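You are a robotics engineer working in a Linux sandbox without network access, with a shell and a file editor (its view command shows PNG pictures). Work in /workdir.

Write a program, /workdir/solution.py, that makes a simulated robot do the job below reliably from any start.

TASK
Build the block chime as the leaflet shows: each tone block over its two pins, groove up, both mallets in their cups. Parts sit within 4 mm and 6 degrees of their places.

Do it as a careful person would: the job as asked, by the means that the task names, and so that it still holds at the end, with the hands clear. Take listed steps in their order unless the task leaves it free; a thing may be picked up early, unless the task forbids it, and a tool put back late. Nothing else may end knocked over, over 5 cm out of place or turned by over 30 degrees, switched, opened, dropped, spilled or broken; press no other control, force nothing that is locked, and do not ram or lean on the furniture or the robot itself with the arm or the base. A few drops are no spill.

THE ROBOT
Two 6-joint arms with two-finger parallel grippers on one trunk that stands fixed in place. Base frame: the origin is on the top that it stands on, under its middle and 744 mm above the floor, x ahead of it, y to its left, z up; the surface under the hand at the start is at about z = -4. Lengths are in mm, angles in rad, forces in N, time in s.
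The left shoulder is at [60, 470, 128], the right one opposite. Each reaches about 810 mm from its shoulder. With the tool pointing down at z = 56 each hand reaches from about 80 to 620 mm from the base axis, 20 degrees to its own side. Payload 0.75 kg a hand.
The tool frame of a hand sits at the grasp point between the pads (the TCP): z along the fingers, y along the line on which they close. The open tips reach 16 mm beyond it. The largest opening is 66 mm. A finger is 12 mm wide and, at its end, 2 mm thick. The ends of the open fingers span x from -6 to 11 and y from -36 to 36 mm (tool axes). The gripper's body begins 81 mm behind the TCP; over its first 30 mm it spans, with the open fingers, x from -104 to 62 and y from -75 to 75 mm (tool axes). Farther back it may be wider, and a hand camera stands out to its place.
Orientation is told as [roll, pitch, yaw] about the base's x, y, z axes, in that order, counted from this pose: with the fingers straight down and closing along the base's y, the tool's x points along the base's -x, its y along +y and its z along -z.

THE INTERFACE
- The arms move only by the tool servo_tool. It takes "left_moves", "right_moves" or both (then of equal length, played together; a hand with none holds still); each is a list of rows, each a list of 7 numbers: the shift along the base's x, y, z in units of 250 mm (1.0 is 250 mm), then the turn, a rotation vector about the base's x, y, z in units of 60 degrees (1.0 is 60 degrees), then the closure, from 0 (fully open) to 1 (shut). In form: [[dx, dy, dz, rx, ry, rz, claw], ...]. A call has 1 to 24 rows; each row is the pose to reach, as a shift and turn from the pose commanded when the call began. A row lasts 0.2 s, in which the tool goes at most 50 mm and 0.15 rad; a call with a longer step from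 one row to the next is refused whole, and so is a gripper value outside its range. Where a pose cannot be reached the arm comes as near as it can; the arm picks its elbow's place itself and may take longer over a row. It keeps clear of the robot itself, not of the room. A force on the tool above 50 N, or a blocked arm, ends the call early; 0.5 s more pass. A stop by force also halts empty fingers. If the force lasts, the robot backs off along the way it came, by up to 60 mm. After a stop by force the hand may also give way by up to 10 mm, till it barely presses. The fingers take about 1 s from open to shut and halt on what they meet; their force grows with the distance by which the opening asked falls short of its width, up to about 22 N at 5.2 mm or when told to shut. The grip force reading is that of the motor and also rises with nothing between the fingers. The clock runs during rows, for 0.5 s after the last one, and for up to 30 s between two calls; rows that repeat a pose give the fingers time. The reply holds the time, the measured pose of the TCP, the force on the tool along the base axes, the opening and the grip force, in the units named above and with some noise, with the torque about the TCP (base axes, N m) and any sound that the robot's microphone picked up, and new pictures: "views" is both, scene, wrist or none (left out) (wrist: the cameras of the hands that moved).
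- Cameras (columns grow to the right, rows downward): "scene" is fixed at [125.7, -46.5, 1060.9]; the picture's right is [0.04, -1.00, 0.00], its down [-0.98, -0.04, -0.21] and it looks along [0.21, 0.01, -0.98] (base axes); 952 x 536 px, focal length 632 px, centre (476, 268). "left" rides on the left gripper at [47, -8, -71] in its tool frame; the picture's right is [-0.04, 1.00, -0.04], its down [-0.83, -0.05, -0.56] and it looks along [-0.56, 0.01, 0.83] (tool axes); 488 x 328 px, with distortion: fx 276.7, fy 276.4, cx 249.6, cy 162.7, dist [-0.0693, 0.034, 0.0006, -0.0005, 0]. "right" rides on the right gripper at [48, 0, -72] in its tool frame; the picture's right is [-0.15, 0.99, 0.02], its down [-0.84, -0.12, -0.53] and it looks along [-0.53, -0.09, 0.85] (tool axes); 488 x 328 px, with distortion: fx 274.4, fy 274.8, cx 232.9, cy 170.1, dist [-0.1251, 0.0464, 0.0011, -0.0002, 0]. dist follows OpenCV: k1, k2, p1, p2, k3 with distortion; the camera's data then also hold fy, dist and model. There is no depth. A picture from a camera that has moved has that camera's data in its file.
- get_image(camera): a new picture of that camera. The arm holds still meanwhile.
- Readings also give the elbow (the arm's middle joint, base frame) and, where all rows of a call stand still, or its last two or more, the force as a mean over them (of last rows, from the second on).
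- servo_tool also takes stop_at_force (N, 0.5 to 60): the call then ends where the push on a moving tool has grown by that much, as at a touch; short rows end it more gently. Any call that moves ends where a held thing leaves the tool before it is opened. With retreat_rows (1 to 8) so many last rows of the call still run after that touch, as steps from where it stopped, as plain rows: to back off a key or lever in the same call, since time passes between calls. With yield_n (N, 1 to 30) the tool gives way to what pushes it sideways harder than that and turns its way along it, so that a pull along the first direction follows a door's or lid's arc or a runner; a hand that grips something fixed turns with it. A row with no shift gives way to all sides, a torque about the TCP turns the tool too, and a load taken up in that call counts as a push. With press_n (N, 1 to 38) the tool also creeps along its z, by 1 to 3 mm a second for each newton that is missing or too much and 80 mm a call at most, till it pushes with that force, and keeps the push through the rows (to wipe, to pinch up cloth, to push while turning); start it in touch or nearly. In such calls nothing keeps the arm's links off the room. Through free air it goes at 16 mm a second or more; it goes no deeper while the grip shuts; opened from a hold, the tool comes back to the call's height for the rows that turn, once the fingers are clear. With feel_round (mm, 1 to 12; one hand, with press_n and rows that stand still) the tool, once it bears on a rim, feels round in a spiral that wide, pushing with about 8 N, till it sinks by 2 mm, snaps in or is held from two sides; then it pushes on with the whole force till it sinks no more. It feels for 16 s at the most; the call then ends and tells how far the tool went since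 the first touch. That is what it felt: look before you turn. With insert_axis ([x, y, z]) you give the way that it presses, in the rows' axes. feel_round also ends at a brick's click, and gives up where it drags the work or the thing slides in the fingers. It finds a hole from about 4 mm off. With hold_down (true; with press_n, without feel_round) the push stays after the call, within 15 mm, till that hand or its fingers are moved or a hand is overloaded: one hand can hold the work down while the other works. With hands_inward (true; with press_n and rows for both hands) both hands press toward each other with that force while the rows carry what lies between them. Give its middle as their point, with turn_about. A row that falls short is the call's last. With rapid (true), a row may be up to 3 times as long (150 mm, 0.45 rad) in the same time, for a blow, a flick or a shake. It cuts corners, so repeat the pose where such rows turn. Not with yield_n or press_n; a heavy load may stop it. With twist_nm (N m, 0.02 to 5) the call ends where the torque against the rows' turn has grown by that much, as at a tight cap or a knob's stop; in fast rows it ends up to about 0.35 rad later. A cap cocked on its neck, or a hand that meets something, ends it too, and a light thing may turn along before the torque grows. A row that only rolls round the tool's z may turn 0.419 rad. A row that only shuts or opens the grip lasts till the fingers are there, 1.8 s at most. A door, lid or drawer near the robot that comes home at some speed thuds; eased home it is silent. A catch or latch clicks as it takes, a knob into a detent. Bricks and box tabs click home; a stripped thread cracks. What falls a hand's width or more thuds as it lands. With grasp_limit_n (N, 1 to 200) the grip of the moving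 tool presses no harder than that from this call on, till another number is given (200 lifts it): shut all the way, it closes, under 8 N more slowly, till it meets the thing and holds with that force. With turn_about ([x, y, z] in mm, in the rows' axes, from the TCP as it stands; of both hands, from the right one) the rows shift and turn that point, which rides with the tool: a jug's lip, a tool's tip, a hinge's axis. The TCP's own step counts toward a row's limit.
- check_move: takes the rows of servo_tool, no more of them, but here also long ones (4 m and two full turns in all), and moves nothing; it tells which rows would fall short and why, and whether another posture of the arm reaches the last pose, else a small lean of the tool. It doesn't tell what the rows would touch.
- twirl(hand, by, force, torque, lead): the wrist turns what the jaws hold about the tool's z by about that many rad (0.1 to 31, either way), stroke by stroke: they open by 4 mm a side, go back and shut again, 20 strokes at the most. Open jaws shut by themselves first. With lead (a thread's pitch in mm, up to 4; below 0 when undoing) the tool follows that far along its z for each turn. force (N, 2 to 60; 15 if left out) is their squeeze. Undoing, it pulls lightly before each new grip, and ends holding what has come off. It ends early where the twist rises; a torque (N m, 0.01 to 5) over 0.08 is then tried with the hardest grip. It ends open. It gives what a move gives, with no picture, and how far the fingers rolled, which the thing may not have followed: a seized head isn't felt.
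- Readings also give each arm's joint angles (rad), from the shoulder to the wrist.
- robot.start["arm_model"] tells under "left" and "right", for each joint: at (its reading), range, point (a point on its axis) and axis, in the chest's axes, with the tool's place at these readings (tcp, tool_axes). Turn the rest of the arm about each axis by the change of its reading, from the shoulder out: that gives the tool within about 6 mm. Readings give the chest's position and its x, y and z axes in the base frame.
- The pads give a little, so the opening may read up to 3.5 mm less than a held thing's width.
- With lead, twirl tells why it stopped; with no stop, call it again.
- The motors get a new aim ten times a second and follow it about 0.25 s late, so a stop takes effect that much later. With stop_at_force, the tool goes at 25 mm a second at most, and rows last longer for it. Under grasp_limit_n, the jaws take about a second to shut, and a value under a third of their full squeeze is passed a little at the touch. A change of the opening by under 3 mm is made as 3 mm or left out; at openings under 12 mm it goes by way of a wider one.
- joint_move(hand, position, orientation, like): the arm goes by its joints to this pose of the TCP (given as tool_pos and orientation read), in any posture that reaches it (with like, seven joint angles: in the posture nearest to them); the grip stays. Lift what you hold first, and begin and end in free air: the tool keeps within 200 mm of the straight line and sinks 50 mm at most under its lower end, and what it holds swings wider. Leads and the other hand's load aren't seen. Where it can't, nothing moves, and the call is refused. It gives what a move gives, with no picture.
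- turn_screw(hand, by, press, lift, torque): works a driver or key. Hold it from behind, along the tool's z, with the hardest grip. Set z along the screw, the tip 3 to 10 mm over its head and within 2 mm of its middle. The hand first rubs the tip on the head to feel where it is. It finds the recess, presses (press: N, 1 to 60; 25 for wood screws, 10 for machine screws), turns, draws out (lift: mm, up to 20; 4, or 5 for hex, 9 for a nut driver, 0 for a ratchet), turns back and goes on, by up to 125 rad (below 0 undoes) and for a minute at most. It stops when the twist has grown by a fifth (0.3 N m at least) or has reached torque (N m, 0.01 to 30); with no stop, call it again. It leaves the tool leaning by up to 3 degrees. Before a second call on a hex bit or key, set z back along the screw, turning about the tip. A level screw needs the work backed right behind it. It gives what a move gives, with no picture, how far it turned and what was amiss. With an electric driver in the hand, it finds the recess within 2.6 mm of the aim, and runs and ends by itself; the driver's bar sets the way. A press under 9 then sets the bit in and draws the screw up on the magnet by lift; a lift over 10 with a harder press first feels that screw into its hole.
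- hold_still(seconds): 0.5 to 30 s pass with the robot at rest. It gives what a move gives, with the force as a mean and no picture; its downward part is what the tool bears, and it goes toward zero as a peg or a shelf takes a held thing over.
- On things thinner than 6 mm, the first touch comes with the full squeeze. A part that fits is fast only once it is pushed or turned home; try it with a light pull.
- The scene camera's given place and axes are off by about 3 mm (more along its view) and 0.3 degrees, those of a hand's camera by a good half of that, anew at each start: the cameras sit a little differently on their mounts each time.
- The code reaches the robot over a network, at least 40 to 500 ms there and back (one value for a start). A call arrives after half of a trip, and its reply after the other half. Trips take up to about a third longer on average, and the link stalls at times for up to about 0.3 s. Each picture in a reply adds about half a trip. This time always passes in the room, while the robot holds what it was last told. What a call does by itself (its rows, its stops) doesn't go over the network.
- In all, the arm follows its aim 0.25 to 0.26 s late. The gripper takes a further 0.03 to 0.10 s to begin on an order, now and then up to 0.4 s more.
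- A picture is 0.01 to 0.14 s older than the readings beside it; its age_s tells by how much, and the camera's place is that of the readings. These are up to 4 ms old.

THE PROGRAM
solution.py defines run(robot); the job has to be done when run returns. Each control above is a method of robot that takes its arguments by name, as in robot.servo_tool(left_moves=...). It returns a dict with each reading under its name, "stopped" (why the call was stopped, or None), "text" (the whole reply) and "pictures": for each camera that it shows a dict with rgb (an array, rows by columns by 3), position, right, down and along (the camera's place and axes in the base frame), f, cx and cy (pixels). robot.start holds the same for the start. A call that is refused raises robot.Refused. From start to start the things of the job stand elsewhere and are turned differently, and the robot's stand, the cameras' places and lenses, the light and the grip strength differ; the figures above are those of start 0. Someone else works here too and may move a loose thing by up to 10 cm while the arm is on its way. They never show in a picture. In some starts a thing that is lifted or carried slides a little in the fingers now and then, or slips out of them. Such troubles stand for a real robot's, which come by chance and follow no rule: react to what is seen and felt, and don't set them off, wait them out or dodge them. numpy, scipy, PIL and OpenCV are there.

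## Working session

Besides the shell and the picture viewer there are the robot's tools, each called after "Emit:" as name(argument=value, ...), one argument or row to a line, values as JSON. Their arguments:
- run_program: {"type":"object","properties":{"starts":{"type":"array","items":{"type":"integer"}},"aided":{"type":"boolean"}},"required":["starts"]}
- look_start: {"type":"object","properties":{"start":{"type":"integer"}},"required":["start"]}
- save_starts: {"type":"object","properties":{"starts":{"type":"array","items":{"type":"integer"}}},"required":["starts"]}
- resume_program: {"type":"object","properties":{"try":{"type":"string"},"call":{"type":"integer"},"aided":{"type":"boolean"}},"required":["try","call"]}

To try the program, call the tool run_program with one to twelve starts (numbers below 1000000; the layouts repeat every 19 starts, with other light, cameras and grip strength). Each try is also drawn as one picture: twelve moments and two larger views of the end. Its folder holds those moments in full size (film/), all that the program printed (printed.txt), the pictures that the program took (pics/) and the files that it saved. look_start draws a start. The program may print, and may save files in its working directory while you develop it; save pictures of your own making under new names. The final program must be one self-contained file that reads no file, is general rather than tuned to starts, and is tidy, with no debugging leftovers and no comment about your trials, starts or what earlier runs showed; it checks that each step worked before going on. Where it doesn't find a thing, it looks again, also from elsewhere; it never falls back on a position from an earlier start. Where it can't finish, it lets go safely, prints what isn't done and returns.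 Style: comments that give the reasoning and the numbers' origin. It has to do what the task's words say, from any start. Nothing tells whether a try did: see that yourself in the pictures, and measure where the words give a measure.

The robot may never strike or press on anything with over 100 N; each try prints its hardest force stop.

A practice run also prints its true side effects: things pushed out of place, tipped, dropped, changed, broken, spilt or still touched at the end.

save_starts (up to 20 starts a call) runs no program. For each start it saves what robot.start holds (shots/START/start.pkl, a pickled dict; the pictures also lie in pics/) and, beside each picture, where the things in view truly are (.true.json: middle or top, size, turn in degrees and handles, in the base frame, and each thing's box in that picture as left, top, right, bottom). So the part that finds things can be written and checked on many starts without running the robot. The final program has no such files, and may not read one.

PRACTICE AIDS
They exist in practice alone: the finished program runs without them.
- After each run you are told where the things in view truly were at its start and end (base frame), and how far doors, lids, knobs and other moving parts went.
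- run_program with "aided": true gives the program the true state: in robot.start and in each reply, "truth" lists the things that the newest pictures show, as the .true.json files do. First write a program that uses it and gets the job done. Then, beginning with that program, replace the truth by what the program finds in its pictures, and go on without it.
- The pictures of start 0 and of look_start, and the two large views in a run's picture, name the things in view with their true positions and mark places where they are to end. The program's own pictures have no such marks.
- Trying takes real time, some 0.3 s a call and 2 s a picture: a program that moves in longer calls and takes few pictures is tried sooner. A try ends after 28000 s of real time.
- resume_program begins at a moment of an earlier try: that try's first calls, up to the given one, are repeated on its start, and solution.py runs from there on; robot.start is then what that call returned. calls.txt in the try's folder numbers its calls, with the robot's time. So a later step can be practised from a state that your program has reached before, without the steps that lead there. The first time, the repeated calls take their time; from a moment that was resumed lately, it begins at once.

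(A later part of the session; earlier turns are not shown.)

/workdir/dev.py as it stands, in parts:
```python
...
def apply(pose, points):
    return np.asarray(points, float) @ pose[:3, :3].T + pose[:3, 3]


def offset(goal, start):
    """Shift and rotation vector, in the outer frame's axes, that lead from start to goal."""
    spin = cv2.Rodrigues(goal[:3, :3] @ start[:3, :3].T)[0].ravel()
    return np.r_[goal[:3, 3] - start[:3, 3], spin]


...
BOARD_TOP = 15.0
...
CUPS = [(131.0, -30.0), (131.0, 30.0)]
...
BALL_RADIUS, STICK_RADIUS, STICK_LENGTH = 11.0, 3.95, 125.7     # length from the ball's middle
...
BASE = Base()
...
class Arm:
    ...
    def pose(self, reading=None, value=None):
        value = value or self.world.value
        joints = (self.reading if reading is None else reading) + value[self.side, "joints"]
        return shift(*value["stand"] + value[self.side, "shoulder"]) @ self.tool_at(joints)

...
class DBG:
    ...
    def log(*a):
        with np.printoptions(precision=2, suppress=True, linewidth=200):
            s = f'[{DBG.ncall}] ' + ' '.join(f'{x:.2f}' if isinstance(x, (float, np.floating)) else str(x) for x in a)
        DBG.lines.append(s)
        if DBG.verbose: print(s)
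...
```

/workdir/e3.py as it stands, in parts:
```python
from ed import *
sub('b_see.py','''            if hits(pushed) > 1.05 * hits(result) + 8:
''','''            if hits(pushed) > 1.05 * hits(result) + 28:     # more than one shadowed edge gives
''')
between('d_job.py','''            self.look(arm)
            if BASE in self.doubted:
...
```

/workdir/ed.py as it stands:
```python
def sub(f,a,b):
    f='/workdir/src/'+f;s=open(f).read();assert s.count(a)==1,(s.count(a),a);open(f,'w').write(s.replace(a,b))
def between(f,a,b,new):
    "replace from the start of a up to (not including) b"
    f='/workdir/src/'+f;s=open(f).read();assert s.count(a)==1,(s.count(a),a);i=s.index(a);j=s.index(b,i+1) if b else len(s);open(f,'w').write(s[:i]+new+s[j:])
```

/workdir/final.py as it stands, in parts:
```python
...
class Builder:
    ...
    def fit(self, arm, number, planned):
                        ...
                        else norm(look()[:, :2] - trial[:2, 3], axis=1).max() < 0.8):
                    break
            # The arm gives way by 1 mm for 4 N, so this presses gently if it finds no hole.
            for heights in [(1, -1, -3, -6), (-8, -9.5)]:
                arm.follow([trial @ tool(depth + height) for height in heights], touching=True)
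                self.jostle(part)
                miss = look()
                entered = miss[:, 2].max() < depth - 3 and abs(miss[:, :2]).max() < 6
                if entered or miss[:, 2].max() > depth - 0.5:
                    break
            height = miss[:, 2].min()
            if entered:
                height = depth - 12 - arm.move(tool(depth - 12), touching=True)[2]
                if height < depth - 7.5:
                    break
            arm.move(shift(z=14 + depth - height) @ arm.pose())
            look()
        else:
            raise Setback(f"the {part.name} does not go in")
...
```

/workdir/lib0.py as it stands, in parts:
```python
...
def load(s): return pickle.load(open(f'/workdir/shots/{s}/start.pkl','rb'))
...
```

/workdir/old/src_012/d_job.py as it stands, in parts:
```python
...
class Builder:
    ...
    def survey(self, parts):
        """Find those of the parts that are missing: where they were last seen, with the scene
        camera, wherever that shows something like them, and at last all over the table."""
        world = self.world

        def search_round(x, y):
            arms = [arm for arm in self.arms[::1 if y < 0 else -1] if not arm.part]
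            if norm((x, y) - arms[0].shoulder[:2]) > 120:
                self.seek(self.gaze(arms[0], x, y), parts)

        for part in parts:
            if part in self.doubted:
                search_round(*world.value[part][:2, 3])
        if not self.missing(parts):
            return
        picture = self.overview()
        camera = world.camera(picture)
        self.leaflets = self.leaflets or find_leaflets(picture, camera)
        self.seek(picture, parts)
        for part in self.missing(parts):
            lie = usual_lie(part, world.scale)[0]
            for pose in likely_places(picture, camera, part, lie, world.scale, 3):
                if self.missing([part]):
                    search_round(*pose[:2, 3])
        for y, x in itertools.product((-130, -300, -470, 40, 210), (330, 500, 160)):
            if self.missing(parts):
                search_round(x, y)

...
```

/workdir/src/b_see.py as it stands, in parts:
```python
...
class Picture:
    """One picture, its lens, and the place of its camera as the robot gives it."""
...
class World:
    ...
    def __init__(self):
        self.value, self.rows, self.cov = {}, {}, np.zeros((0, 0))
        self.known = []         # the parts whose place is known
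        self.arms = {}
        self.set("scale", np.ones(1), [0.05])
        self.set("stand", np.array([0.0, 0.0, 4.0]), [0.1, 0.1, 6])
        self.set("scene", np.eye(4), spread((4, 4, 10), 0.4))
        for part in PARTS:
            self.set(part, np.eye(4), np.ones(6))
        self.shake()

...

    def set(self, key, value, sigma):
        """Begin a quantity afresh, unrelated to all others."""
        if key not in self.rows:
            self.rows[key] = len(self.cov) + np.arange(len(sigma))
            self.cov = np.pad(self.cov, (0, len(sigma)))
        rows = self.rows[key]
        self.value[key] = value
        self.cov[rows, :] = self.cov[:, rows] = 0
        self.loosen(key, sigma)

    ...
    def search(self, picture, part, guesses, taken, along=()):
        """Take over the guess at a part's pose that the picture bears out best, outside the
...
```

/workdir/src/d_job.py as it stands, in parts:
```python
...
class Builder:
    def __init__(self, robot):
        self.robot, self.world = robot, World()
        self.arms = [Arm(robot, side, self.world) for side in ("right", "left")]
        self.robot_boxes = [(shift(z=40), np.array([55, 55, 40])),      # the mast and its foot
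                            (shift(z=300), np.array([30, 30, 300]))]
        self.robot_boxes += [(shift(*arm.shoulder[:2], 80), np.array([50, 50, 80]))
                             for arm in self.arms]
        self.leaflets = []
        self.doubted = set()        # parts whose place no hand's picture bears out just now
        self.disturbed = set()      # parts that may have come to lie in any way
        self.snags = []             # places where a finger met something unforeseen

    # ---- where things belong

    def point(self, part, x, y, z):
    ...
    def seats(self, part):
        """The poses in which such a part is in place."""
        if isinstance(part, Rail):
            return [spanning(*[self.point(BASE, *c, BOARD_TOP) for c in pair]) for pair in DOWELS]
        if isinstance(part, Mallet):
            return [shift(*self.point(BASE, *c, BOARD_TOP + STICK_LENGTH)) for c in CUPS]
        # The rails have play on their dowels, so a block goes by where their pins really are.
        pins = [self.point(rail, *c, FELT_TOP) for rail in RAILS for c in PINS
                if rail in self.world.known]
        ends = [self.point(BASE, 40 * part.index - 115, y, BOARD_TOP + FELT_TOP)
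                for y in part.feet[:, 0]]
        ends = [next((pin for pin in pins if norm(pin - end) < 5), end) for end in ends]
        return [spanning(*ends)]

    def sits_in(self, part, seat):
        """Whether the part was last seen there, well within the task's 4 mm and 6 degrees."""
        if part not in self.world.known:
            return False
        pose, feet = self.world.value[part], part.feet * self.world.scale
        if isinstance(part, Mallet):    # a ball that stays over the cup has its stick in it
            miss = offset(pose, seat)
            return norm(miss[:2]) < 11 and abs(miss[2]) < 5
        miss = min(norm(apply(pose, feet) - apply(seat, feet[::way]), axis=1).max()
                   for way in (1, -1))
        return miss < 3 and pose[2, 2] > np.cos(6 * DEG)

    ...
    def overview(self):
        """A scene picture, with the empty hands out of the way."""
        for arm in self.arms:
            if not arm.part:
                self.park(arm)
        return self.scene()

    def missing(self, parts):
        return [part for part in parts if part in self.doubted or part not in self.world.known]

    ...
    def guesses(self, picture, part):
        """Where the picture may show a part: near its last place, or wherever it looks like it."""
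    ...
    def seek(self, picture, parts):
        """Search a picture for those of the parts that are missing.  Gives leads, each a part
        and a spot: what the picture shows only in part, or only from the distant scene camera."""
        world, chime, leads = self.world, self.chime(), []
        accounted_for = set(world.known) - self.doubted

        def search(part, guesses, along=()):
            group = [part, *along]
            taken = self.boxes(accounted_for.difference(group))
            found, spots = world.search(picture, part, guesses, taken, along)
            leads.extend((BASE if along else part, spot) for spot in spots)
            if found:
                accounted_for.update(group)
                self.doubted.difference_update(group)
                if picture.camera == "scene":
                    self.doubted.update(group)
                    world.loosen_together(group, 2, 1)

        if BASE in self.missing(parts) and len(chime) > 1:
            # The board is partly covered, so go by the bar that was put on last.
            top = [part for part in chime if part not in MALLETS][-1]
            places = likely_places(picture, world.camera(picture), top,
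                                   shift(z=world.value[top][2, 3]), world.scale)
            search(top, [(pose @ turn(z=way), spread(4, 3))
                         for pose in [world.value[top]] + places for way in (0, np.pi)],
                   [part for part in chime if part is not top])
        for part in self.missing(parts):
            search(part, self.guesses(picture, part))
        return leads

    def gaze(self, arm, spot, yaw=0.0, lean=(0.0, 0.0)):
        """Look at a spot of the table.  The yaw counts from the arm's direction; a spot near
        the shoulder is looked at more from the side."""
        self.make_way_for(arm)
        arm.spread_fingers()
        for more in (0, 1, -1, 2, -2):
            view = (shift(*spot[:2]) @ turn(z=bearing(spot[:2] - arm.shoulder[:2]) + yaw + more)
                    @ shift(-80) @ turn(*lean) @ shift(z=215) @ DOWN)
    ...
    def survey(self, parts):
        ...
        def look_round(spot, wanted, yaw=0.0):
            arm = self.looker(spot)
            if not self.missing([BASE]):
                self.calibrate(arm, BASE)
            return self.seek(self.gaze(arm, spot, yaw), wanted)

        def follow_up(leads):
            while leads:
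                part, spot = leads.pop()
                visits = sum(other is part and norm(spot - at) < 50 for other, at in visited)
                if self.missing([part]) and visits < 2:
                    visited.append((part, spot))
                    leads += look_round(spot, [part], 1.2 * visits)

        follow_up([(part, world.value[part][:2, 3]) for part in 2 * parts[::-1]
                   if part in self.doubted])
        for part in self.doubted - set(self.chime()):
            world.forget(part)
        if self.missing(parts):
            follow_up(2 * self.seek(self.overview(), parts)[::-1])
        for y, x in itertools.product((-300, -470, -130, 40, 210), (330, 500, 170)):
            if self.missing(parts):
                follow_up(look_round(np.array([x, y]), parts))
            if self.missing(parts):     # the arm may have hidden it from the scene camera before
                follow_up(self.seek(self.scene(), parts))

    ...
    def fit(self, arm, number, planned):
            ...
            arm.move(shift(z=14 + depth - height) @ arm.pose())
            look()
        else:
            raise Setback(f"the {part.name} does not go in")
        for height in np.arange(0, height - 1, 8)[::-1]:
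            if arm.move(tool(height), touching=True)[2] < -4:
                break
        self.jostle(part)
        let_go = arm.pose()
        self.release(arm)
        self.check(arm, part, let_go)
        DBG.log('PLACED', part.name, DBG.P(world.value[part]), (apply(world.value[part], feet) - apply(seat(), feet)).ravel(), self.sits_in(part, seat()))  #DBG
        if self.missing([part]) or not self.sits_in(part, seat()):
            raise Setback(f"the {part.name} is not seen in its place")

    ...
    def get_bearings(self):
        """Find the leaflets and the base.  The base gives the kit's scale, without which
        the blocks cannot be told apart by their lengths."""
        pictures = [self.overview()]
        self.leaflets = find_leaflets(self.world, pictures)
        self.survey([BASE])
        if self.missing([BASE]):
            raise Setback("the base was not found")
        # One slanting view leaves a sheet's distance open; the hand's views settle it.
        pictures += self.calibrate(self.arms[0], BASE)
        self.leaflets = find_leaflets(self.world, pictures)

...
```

```bash
cd /workdir && export OMP_NUM_THREADS=1; tail -n +8 o1.txt; python - <<'E'
from ed import *
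sub('d_job.py','''        for part in self.missing(parts):
            search(part, self.guesses(picture, part))
        return leads
''','''        for part in self.missing(parts):
            search(part, self.guesses(picture, part))
        # Kits differ by up to 8 percent, and a fit of the long board pulls in from about 4.
        for scale in (1.06, 0.94):
            if not world.known and not self.arms[0].calibrated:
                world.assume_scale(scale)
                search(BASE, self.guesses(picture, BASE))
                if not world.known:
                    world.assume_scale(1.0)
        return leads
''')
sub('b_see.py','''        self.set("scale", np.ones(1), [0.05])
''','''        self.assume_scale(1.0)
''')
sub('b_see.py','''    def set(self, key, value, sigma):
''','''    def assume_scale(self, scale):
        self.set("scale", np.array([scale]), [0.05])

    def set(self, key, value, sigma):
''')
sub('d_job.py','''        for y, x in itertools.product((-300, -470, -130, 40, 210), (330, 500, 170)):
            if self.missing(parts):
                follow_up(look_round(np.array([x, y]), parts))
''','''        if not self.missing(parts):
            return
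        aside, yaw = next(self.sweeps)
        for y, x in itertools.product((-300, -470, -130, 40, 210), (330, 500, 170)):
            if self.missing(parts):
                follow_up(look_round(np.array([x, y + aside]), parts, yaw))
''')
sub('d_job.py','''        self.snags = []             # places where a finger met something unforeseen
''','''        self.snags = []             # places where a finger met something unforeseen
        # Each search of the whole table is shifted and turned against the one before.
        self.sweeps = itertools.cycle([(0, 0.0), (60, 0.8), (-60, -0.8)])
''')
sub('d_job.py','''        pictures = [self.overview()]
''','''        pictures = [Picture("scene", self.robot.start["pictures"]["scene"]), self.overview()]
''')
E
python build.py dev; W=175 ./lg 030:217 524 580 "travel|cand" | cut -c1-175
```

```text
029_start205 0.96 sFFF sFFF rFFF rFFF rFFF rFFF rlll
[524] move T (245.8,-404.6,132.4 y30.1 t8.0) left [-0.96 -0.15 -0.73 0.19 -0.02 0.21] F [0.6 0.6 2.8]
[525] move T (245.8,-404.6,125.4 y30.1 t8.0) left [-0.25 -0.28 -1.22 0.32 0.03 0.29] F [ 0.9 -0.4 2.7]
[526] gap 17.20 20.66
[527] move (245.8,-404.6,162.2 y30.1 t8.0) left [-1.08 0.25 0.57 0.09 0.02 -0.02] F [-0.1 -0.1 -3.3]
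[530] look bas:68/75 2ra:17/19 ora:7/7 yel:29/29 gre:32/32 blu:42/42 pur:51/51 1ma:43/44 hold (-1.7,-0.2,-3.0 y-30.3 t9.2) d [ 0.45 0.08 -1.41 0.96 -0.98 0.13]
[530] feet [14.93 6.03 26.87]
[533] look bas:63/72 1ra:8/8 2ra:14/14 ora:1/1 yel:15/15 gre:14/14 blu:26/26 pur:40/40 1ma:42/47 hold (-2.1,0.1,-2.1 y-30.2 t9.2) d [ 0.36 0.23 -0.86 -0.42 -0.07 -0.08]
[533] feet [-1.5 -0.01 14.62]
[534] move (375.8,-238.2,165.0 y29.9 t9.2) left [-0.92 -1.6 0.21 -0.26 0.25 -0.01] F [0.5 0.3 2.8]
[535] move (375.8,-238.2,165.0 y29.9 t9.2) left [-0.52 -0.03 0.52 -0.09 -0.03 -0.08] F [6.6 4.8 0.1]
[536] probe F [ 4. 1.8 14.6]
[537] look bas:68/71 1ra:5/6 2ra:14/14 yel:8/8 gre:16/16 blu:26/26 pur:48/48 1ma:44/49 hold (-2.4,0.2,-1.4 y-30.1 t9.1) d [ 0.35 0.17 -0.73 -1.45 0.26 -0.25]
[537] feet [-0.24 2.43 -0.97]
[538] probe F [ 3.9 0.8 16.7]
[539] look bas:68/68 2ra:13/14 yel:6/6 gre:22/22 blu:28/28 pur:44/45 1ma:42/46 2ma:0/3! hold (-2.4,0.3,-0.7 y-29.7 t8.5) d [-0.05 0.01 -0.71 -3.63 1.93 -0.63]
[539] feet [-0.75 3.48 -1.13]
[539] MISSED first mallet False
[540] move (380.2,-240.3,174.5 y29.2 t7.9) left [-0.49 -1.02 1.68 0.07 -0.03 -0.03] F [ 0.3 1.3 -3.9]
[541] look bas:74/76 1ra:1/1 2ra:14/14 yel:14/14 gre:25/25 blu:31/31 pur:42/42 1ma:37/40 2ma:0/2! hold (-2.3,0.2,-0.3 y-29.7 t8.9) d [-0.04 -0.04 -0.31 -0.27 -0.26 -0.02]
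[541] feet [ 0.41 5.01 12.54]
[542] move (376.0,-238.5,163.4 y29.1 t8.9) left [-1.62 0.53 -0.57 0.04 0.04 -0.33] F [5.1 3.9 0. ]
[543] move (376.0,-238.5,163.4 y29.1 t8.9) left [-0.2 0.14 -0.46 0.11 0.15 0.19] F [6.4 5.5 1. ]
[544] probe F [ 1.3 2.2 13.8]
[545] look bas:68/68 2ra:13/14 yel:1/1 gre:16/16 blu:19/19 pur:37/37 1ma:44/47 hold (-2.4,0.2,0.2 y-29.7 t8.4) d [ 0.1 0.01 -0.5 0.43 0.28 0.02]
[545] feet [-1.3 -1.19 -1.15]
[546] probe F [ 1.5 1.5 18.9]
[547] look bas:67/68 2ra:13/14 yel:2/2 gre:19/19 blu:20/20 pur:38/38 1ma:46/49 hold (-2.5,0.2,0.3 y-29.6 t7.5) d [ 0.03 -0.04 -0.1 0.04 1.13 -0.11]
[547] feet [-1.31 -1.1 -1.01]
[547] MISSED first mallet False
[548] move (374.8,-239.0,173.9 y29.4 t7.8) left [ 2.64 2.12 1.12 0.11 -0.35 -0.25] F [ 1.1 0.1 -3.2]
[549] look bas:37/41 2ra:15/16 yel:7/7 gre:18/18 blu:19/19 pur:35/35 1ma:45/48 2ma:0/1! hold (-2.7,0.2,0.5 y-29.5 t7.4) d [ 0.22 -0.01 -0.27 0.03 0.06 -0.02]
[549] feet [-4.75 -3.58 13.07]
[550] move (376.0,-237.1,162.5 y29.1 t7.4) left [ 1.57 1.54 1.06 -0.01 0.11 0.26] F [1.2 0.2 3.9]
[551] move (376.0,-237.1,162.5 y29.1 t7.4) left [-0.36 -0.23 -0.15 0.05 -0.03 -0.06] F [-4.2 -4.9 -2.1]
[552] probe F [ 2.7 2.3 13.3]
[553] look bas:75/75 1ra:1/1 2ra:14/15 yel:4/4 gre:24/24 blu:25/25 pur:39/39 1ma:44/47 hold (-2.6,0.2,0.5 y-29.5 t7.0) d [-0.1 0.03 0.04 0.05 0.6 -0.06]
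[553] feet [ 0.41 3.22 -0.8 ]
[554] probe F [ 0.7 1.8 18.1]
[555] look bas:76/77 2ra:13/14 yel:4/4 gre:28/28 blu:29/29 pur:38/38 1ma:46/47 hold (-2.9,0.2,0.9 y-29.3 t6.1) d [ 0.36 0.01 -0.38 -0.36 1.66 -0.18]
[555] feet [ 0.54 3.32 -0.82]
[555] MISSED first mallet False
[556] move (378.1,-235.1,173.2 y29.3 t6.1) left [-3.34 -1.81 -3.22 -0.02 0.09 -0.11] F [-0.1 -0.2 -3.5]
[557] look bas:94/94 2ra:15/17 yel:20/20 gre:27/27 blu:42/42 pur:46/46 1ma:43/46 hold (-2.4,0.2,0.2 y-29.2 t6.0) d [-0.53 -0.02 0.7 -0.1 0.34 -0.06]
[557] feet [ 3.72 5.29 16.2 ]
[558] move (376.0,-239.5,163.0 y29.1 t6.0) left [ 0.93 -0.2 -1.79 -0.4 -0.09 -0.19] F [5.9 5.2 0.8]
[559] move (376.0,-239.5,163.0 y29.1 t6.0) left [-0.67 -0.14 -0.13 -0.25 0.25 -0.06] F [-0.2 0. 2.1]
[560] move (376.0,-239.5,163.0 y29.1 t6.0) left [-0.66 -0.33 0.19 -0.15 0.3 -0.01] F [ 0.7 -1.6 1.1]
[561] move (376.0,-239.5,163.0 y29.1 t6.0) left [ 0.78 -0.24 0.51 0.15 -0.01 0.02] F [-0.6 -1.1 1.1]
[562] probe F [ 1.6 2.1 16.7]
[563] look bas:47/47 2ra:13/14 yel:4/4 gre:27/27 blu:30/30 pur:44/44 1ma:47/49 hold (-3.0,0.2,1.1 y-29.1 t5.1) d [ 0.58 0.04 -0.89 0.19 1.68 -0.16]
[563] feet [-2.06 -2.04 -0.6 ]
[564] probe F [ 0.2 1.2 16.8]
[565] look bas:50/50 2ra:13/14 yel:6/6 gre:32/32 blu:35/35 pur:46/46 1ma:47/51 hold (-4.2,0.2,2.5 y-28.9 t4.9) d [ 1.17 -0.06 -1.39 0.06 1.68 -0.15]
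[565] feet [-2.17 -1.97 0.59]
[565] MISSED first mallet False
[566] move (377.0,-238.9,171.8 y28.9 t4.8) left [ 2.31 1.94 4.05 0.54 -0.39 0.37] F [ 0.2 0.4 -3.2]
[567] look bas:50/51 2ra:14/15 yel:9/9 gre:29/29 blu:35/35 pur:45/45 1ma:43/49 2ma:4/4 hold (-4.3,0.2,2.6 y-28.9 t4.9) d [ 0.13 -0.01 -0.13 -0.03 -0.01 -0. ]
[567] feet [-5.07 -4.85 9.94]
[568] move (379.0,-237.4,160.8 y29.0 t4.9) left [-0.18 -0.13 -0.4 0.01 -0.15 0.32] F [0.1 0.7 2. ]
[569] probe F [ 1.4 -1.3 2.5]
[570] look bas:55/55 2ra:13/14 yel:5/5 gre:30/30 blu:35/35 pur:46/46 1ma:38/42 hold (-4.0,0.2,2.3 y-28.9 t4.9) d [-0.24 0.01 0.25 -0.03 0.34 -0.03]
[570] feet [ 0.21 0.46 -4.66]
[571] move T (377.7,-237.4,146.1 y29.0 t4.9) left [ 0.34 -0.05 -2. 0.03 0.05 -0.27] F [6.4 5. 0.9]
[572] move T (377.7,-237.4,139.2 y29.0 t4.9) left [ 0.28 0.21 -1.69 -0.16 0.21 -0.28] F [-0.2 0.9 1.8]
[573] move T (377.7,-237.4,131.2 y29.0 t4.9) left [ 0.22 0.39 -1.41 -0.14 0.23 -0.24] F [0.3 0.7 2.8]
[578] look right bas:111/135 1ra:10/11 2ra:16/17 ora:3/3 yel:20/20 gre:41/41 blu:84/84 pur:89/89 1ma:17/27 2ma:27/27
```

```bash
cd /workdir && python - <<'E'
import glob,re,collections
C=collections.Counter();ex=[]
for d in sorted(glob.glob('runs/02[0-9]_*')+glob.glob('runs/030_*')):
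    try: L=open(d+'/log.txt').read().split('\n')
    except Exception: continue
    kind=None;probes=[]
    for l in L:
        m=re.search(r'PICK \w+ (\w+)',l)
        if m: kind=m[1];probes=[]
        if 'probe F' in l: probes.append(float(l.replace(']',' ').split()[-1]))
        if ('MISSED' in l or 'PLACED' in l) and probes:
            C[kind,len(probes),'MISSED' in l]+=1
            if kind=='mallet' and len(probes)==2: ex.append((d[5:],probes,'MISSED' in l))
            probes=[]
for k in sorted(C): print(k,C[k])
print(ex)
E
ls runs | cut -c1-3 | sort -u | tr '\n' ' '; df -h /workdir | tail -1; W=150 ./lg 030:214 0 600 | grep -E "PLACED|PICK" | cut -c1-100
```

```text
('block', 1, False) 166
('block', 1, True) 8
('block', 2, False) 3
('mallet', 1, False) 56
('mallet', 2, False) 1
('mallet', 2, True) 9
('rail', 1, False) 61
('rail', 1, True) 2
('rail', 2, False) 1
[('028_start190', [14.9, 7.9], True), ('028_start190', [13.7, 8.0], True), ('029_start201', [13.6, 13.9], True), ('029_start202', [3.4, 15.4], True), ('030_start209', [3.2, 1.9], False), ('030_start217', [10.7, 15.8], True), ('030_start217', [14.6, 16.7], True), ('030_start217', [13.8, 18.9], True), ('030_start217', [13.3, 18.1], True), ('030_start217', [16.7, 16.8], True)]
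003 004 005 006 008 009 010 011 012 013 014 015 016 017 018 019 020 021 022 023 024 025 026 027 028 029 030 /dev/vda        252G  9.0G   73G  12% /
[64] PICK first rail right (276.0,-194.6,-0.3 y99.6 t0.1) cost 0.38 grasp (0.0,0.0,20.0 y0.0 t0.0) o
[111] PLACED first rail (501.6,-250.0,17.4 y86.3 t0.3) [ 0.98 -0.28 1.13 0.69 -0.27 0.41] True
[111] PICK second rail right (173.0,-257.4,-0.2 y116.1 t0.1) cost 0.42 grasp (0.0,0.0,20.0 y0.0 t0.0
[144] PLACED second rail (382.6,-256.2,17.1 y100.4 t0.3) [-0.26 0.36 0.94 0.12 0.43 0.35] True
[148] PICK red block right (285.1,-552.6,0.1 y9.5 t0.0) cost 2.70 grasp (-2.2,0.0,20.6 y180.0 t8.0) 
[193] PLACED red block (435.8,-145.6,39.6 y-177.2 t0.1) [-0.12 -0.44 0.08 -0.15 0.23 -0.04] True
[210] PICK orange block left (484.2,44.6,-0.4 y-0.3 t0.1) cost 2.22 grasp (-2.8,0.0,20.8 y0.0 t10.0)
[244] PICK orange block right (220.8,-19.3,0.7 y0.3 t0.1) cost 0.90 grasp (0.0,0.0,20.0 y0.0 t0.0) o
[280] PLACED orange block (440.6,-190.0,40.1 y2.8 t0.1) [0.16 0.76 0.5 0.15 0.85 0.27] True
[280] PICK yellow block right (500.0,-539.6,0.7 y-2.4 t0.1) cost 0.12 grasp (0.0,0.0,20.0 y0.0 t0.0)
[318] PLACED yellow block (441.3,-234.1,40.4 y2.8 t0.2) [-1.35 -0.3 0.9 -1.35 -0.28 0.43] True
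[318] PICK green block right (466.6,-38.5,-0.5 y173.9 t0.0) cost 1.62 grasp (2.8,-0.0,20.8 y180.0 t1
[353] PLACED green block (444.7,-277.8,40.3 y-177.3 t0.1) [-0.25 -1.04 0.5 -0.26 -0.79 0.37] True
[353] PICK blue block right (435.7,-478.5,0.6 y8.9 t0.1) cost 1.10 grasp (0.0,0.0,20.0 y0.0 t0.0) op
[387] PLACED blue block (447.6,-320.0,40.3 y2.5 t0.1) [ 0.35 0.21 0.29 0.38 -0.36 0.28] True
[391] PICK purple block left (378.1,113.5,-1.1 y-0.7 t0.0) cost 0.58 grasp (0.0,0.0,20.0 y0.0 t0.0) 
[423] PICK purple block right (219.2,-18.9,-0.0 y0.2 t0.1) cost 0.29 grasp (0.0,0.0,20.0 y0.0 t0.0) 
[463] PLACED purple block (448.5,-363.9,40.7 y3.0 t0.1) [-1.02 -0.84 0.55 -1.04 -0.5 0.37] True
[463] PICK first mallet right (313.4,-502.6,140.7 y-0.3 t0.0) cost 0.05 grasp (1.5,0.0,3.8 y0.0 t8.0
[495] PLACED first mallet (493.9,-408.8,150.7 y-0.0 t0.1) [10.57 2. -1.91] True
[495] PICK second mallet right (305.8,-433.9,140.6 y-0.2 t0.1) cost 0.05 grasp (1.5,0.0,3.8 y0.0 t8.
[532] PLACED second mallet (417.0,-415.0,152.0 y0.1 t0.0) [-2.06 -0.88 -0.52] True
[532] PICK first mallet right (494.3,-408.5,151.3 y0.0 t0.1) cost 0.05 grasp (1.5,0.0,3.8 y0.0 t8.0)
[566] PLACED first mallet (486.5,-409.5,150.6 y-0.1 t0.3) [ 3.6 1.26 -1.98] True
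```

```bash
cd /workdir && export OMP_NUM_THREADS=1; ls runs/030_start214/film | head -30 | tr '\n' ' '; cat > t_m.py <<'E'
import glob,pickle,sys,dev
from dev import *
for d in sorted(sum((glob.glob(f'runs/{r}_*') for r in sys.argv[1:]),[])):
    try: snaps=pickle.load(open(d+'/rec.pkl','rb'))[3]
    except Exception: continue
    v=snaps[max(snaps)]['value'];s=v['scale'][0];row=[]
    for m in ('first mallet','second mallet'):
        p=apply(inv(v['base']),v[m][:3,3]);c=min(CUPS,key=lambda c:norm(p[:2]-np.array(c)*s))
        o=p-np.array([*c,BOARD_TOP+STICK_LENGTH])*s;row.append(f'({o[0]:5.1f},{o[1]:5.1f},{o[2]:4.1f}) |{norm(o[:2]):4.1f}|')
    print(d[5:],f'{s:.2f}',*row)
E
python t_m.py 028 029 030; grep -h "PLACED .* mallet" runs/02[0-9]_*/log.txt runs/030_*/log.txt | sed -E 's/.*\) \[//; s/\].*//' | awk '{printf "%.0f\n", sqrt($1*$1+$2*$2)}' | sort -n | uniq -c | tr '\n' ';'
```

```text
00_0s.png 01_29s.png 02_48s.png 03_99s.png 04_137s.png 05_171s.png 06_248s.png 07_301s.png 08_416s.png 09_552s.png 10_615s.png 11_690s.png 028_start190 1.04 (  3.2, -2.5, 0.2) | 4.0| (  4.6, -2.3,-1.5) | 5.2|
028_start192 0.94 (  0.5, -3.2,-2.3) | 3.3| (  4.2, -5.3,-0.8) | 6.7|
028_start193 1.04 (  0.2, -3.0,-1.1) | 3.0| ( -0.4,  2.4,-2.9) | 2.4|
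028_start194 0.98 ( -0.5, -1.1,-1.7) | 1.1| ( -0.2,  2.0,-1.5) | 2.0|
028_start195 1.08 (  0.5,  1.9,-1.9) | 2.0| (  2.5, -4.9,-1.5) | 5.5|
028_start196 0.93 (  4.2, -3.7, 0.1) | 5.6| (  1.2, -2.8,-3.2) | 3.1|
028_start197 1.00 ( -0.7,  1.9,-1.5) | 2.1| ( -1.0,  1.7,-0.1) | 2.0|
028_start198 0.94 ( -0.0, -0.6, 0.5) | 0.6| ( -0.8,  0.5,-1.5) | 0.9|
028_start199 1.08 (  2.2, -0.4,-0.1) | 2.2| ( -2.0, -5.5,-0.3) | 5.8|
029_start200 1.07 ( -0.2, -2.1,-0.5) | 2.1| (  3.5, -4.4,-0.8) | 5.7|
029_start201 1.06 ( -3.5,  4.3,-0.9) | 5.5| (  0.4, -1.5,-1.1) | 1.5|
029_start202 1.02 (  2.0,  2.9,-2.0) | 3.5| (  0.8,  0.7,-1.1) | 1.0|
029_start203 1.07 ( -4.9,  5.7,-0.5) | 7.5| (  1.7, -5.8,-1.5) | 6.0|
029_start204 1.04 (  0.0, -4.1,-2.4) | 4.1| (  4.4,  0.1,-0.7) | 4.4|
029_start205 0.96 ( -0.6, -4.8,-1.7) | 4.8| ( -0.1,  1.2,-2.4) | 1.2|
029_start206 1.00 (  8.1,  1.6,-0.6) | 8.2| (  3.2, -0.6,-0.5) | 3.3|
029_start207 0.96 ( -0.5,  1.1,-1.2) | 1.2| ( -0.3,  2.4,-1.3) | 2.4|
029_start208 1.03 (  0.7, -4.1,-1.0) | 4.2| (  2.6, -2.4,-0.4) | 3.6|
030_start209 1.04 (  2.0, -4.1,-1.9) | 4.6| ( -1.2, -3.9,-2.0) | 4.0|
030_start211 0.94 ( -0.5,  0.5,-2.1) | 0.7| ( -2.6,  4.6,-0.2) | 5.3|
030_start212 1.04 ( -0.0,  5.2,-2.2) | 5.2| ( -0.8,  2.4,-1.8) | 2.5|
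030_start213 0.98 ( -4.6,  1.4,-0.8) | 4.8| (  1.4, -1.9,-1.7) | 2.3|
030_start214 1.08 ( -0.4,  2.5,-1.6) | 2.5| ( -1.2,  4.8,-1.6) | 5.0|
030_start215 0.93 ( -1.3,  1.5,-1.6) | 2.0| ( -4.4,  4.7,-0.9) | 6.4|
030_start216 1.00 (  2.6, -3.8, 0.4) | 4.6| ( -6.7, -2.2,-1.7) | 7.1|
030_start217 0.94 ( -3.5,  3.8,-0.5) | 5.1| ( -0.3,  0.3,-1.3) | 0.4|
030_start218 1.00 (-131.0, 30.0,-140.7) |134.4| (-131.0, 30.0,-140.7) |134.4|
      1 0;      7 1;      9 2;      9 3;      9 4;     11 5;      5 6;      3 7;      1 8;      1 9;      1 11;
```

```bash
cd /workdir && export OMP_NUM_THREADS=1; python - <<'E'
import glob,re
for d in sorted(glob.glob('runs/02[0-9]_*')+glob.glob('runs/030_*')):
    try: L=open(d+'/log.txt').read().split('\n')
    except Exception: continue
    kind=None;probes=[]
    for l in L:
        m=re.search(r'PICK \w+ (\w+)',l)
        if m: kind=m[1];probes=[]
        if 'probe F' in l: probes.append(float(l.replace(']',' ').split()[-1]))
        if ('MISSED' in l or 'PLACED' in l) and probes:
            if kind!='mallet' and len(probes)==2: print(d[5:],kind,probes,'MISSED' in l)
            probes=[]
from ed import *
sub('d_job.py','''        if isinstance(part, Mallet):    # a ball that stays over the cup has its stick in it
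            miss = offset(pose, seat)
            return norm(miss[:2]) < 11 and abs(miss[2]) < 5
''','''        if isinstance(part, Mallet):
            # A ball that stays over the cup has its stick in it, whose middle is half as far
            # off.  One that leans by all the cup's play is set in anew, but only twice.
            miss = offset(pose, seat)
            return norm(miss[:2]) < (6.5 if self.fitted.count(part) < 3 else 12) and abs(miss[2]) < 5
''')
sub('d_job.py','''        # Each search of the whole''','''        self.fitted = []            # the parts let go in their seats, once for each time
        # Each search of the whole''')
sub('d_job.py','''        let_go = arm.pose()
''','''        self.fitted.append(part)
        let_go = arm.pose()
''')
E
```

```text
028_start196 rail [4.9, 1.5] False
028_start198 block [-0.1, 2.3] False
030_start211 block [6.8, 3.3] False
030_start213 block [-1.0, 2.0] False
```

```bash
cd /workdir && export OMP_NUM_THREADS=1; python - <<'E'
from ed import *
sub('d_job.py','''            miss = offset(pose, seat)
            return norm(miss[:2]) < (6.5 if self.fitted.count(part) < 3 else 12) and abs(miss[2]) < 5
''','''            miss, lean = offset(pose, seat), 6.5 if self.fitted.count(part) < 3 else 12
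            return norm(miss[:2]) < lean and abs(miss[2]) < 5
''')
sub('d_job.py','''                if entered or miss[:, 2].max() > depth - 0.5:
                    break
''','''                if entered or miss[:, 2].max() > depth - 0.5 or arm.force[2] > 11:
                    break       # it is plainly in, or plainly on the rim
''')
E
python build.py dev; awk 'length>100' final.py; python -m pyflakes final.py 2>&1 | head
```

```text
python3.13: No module named pyflakes
```

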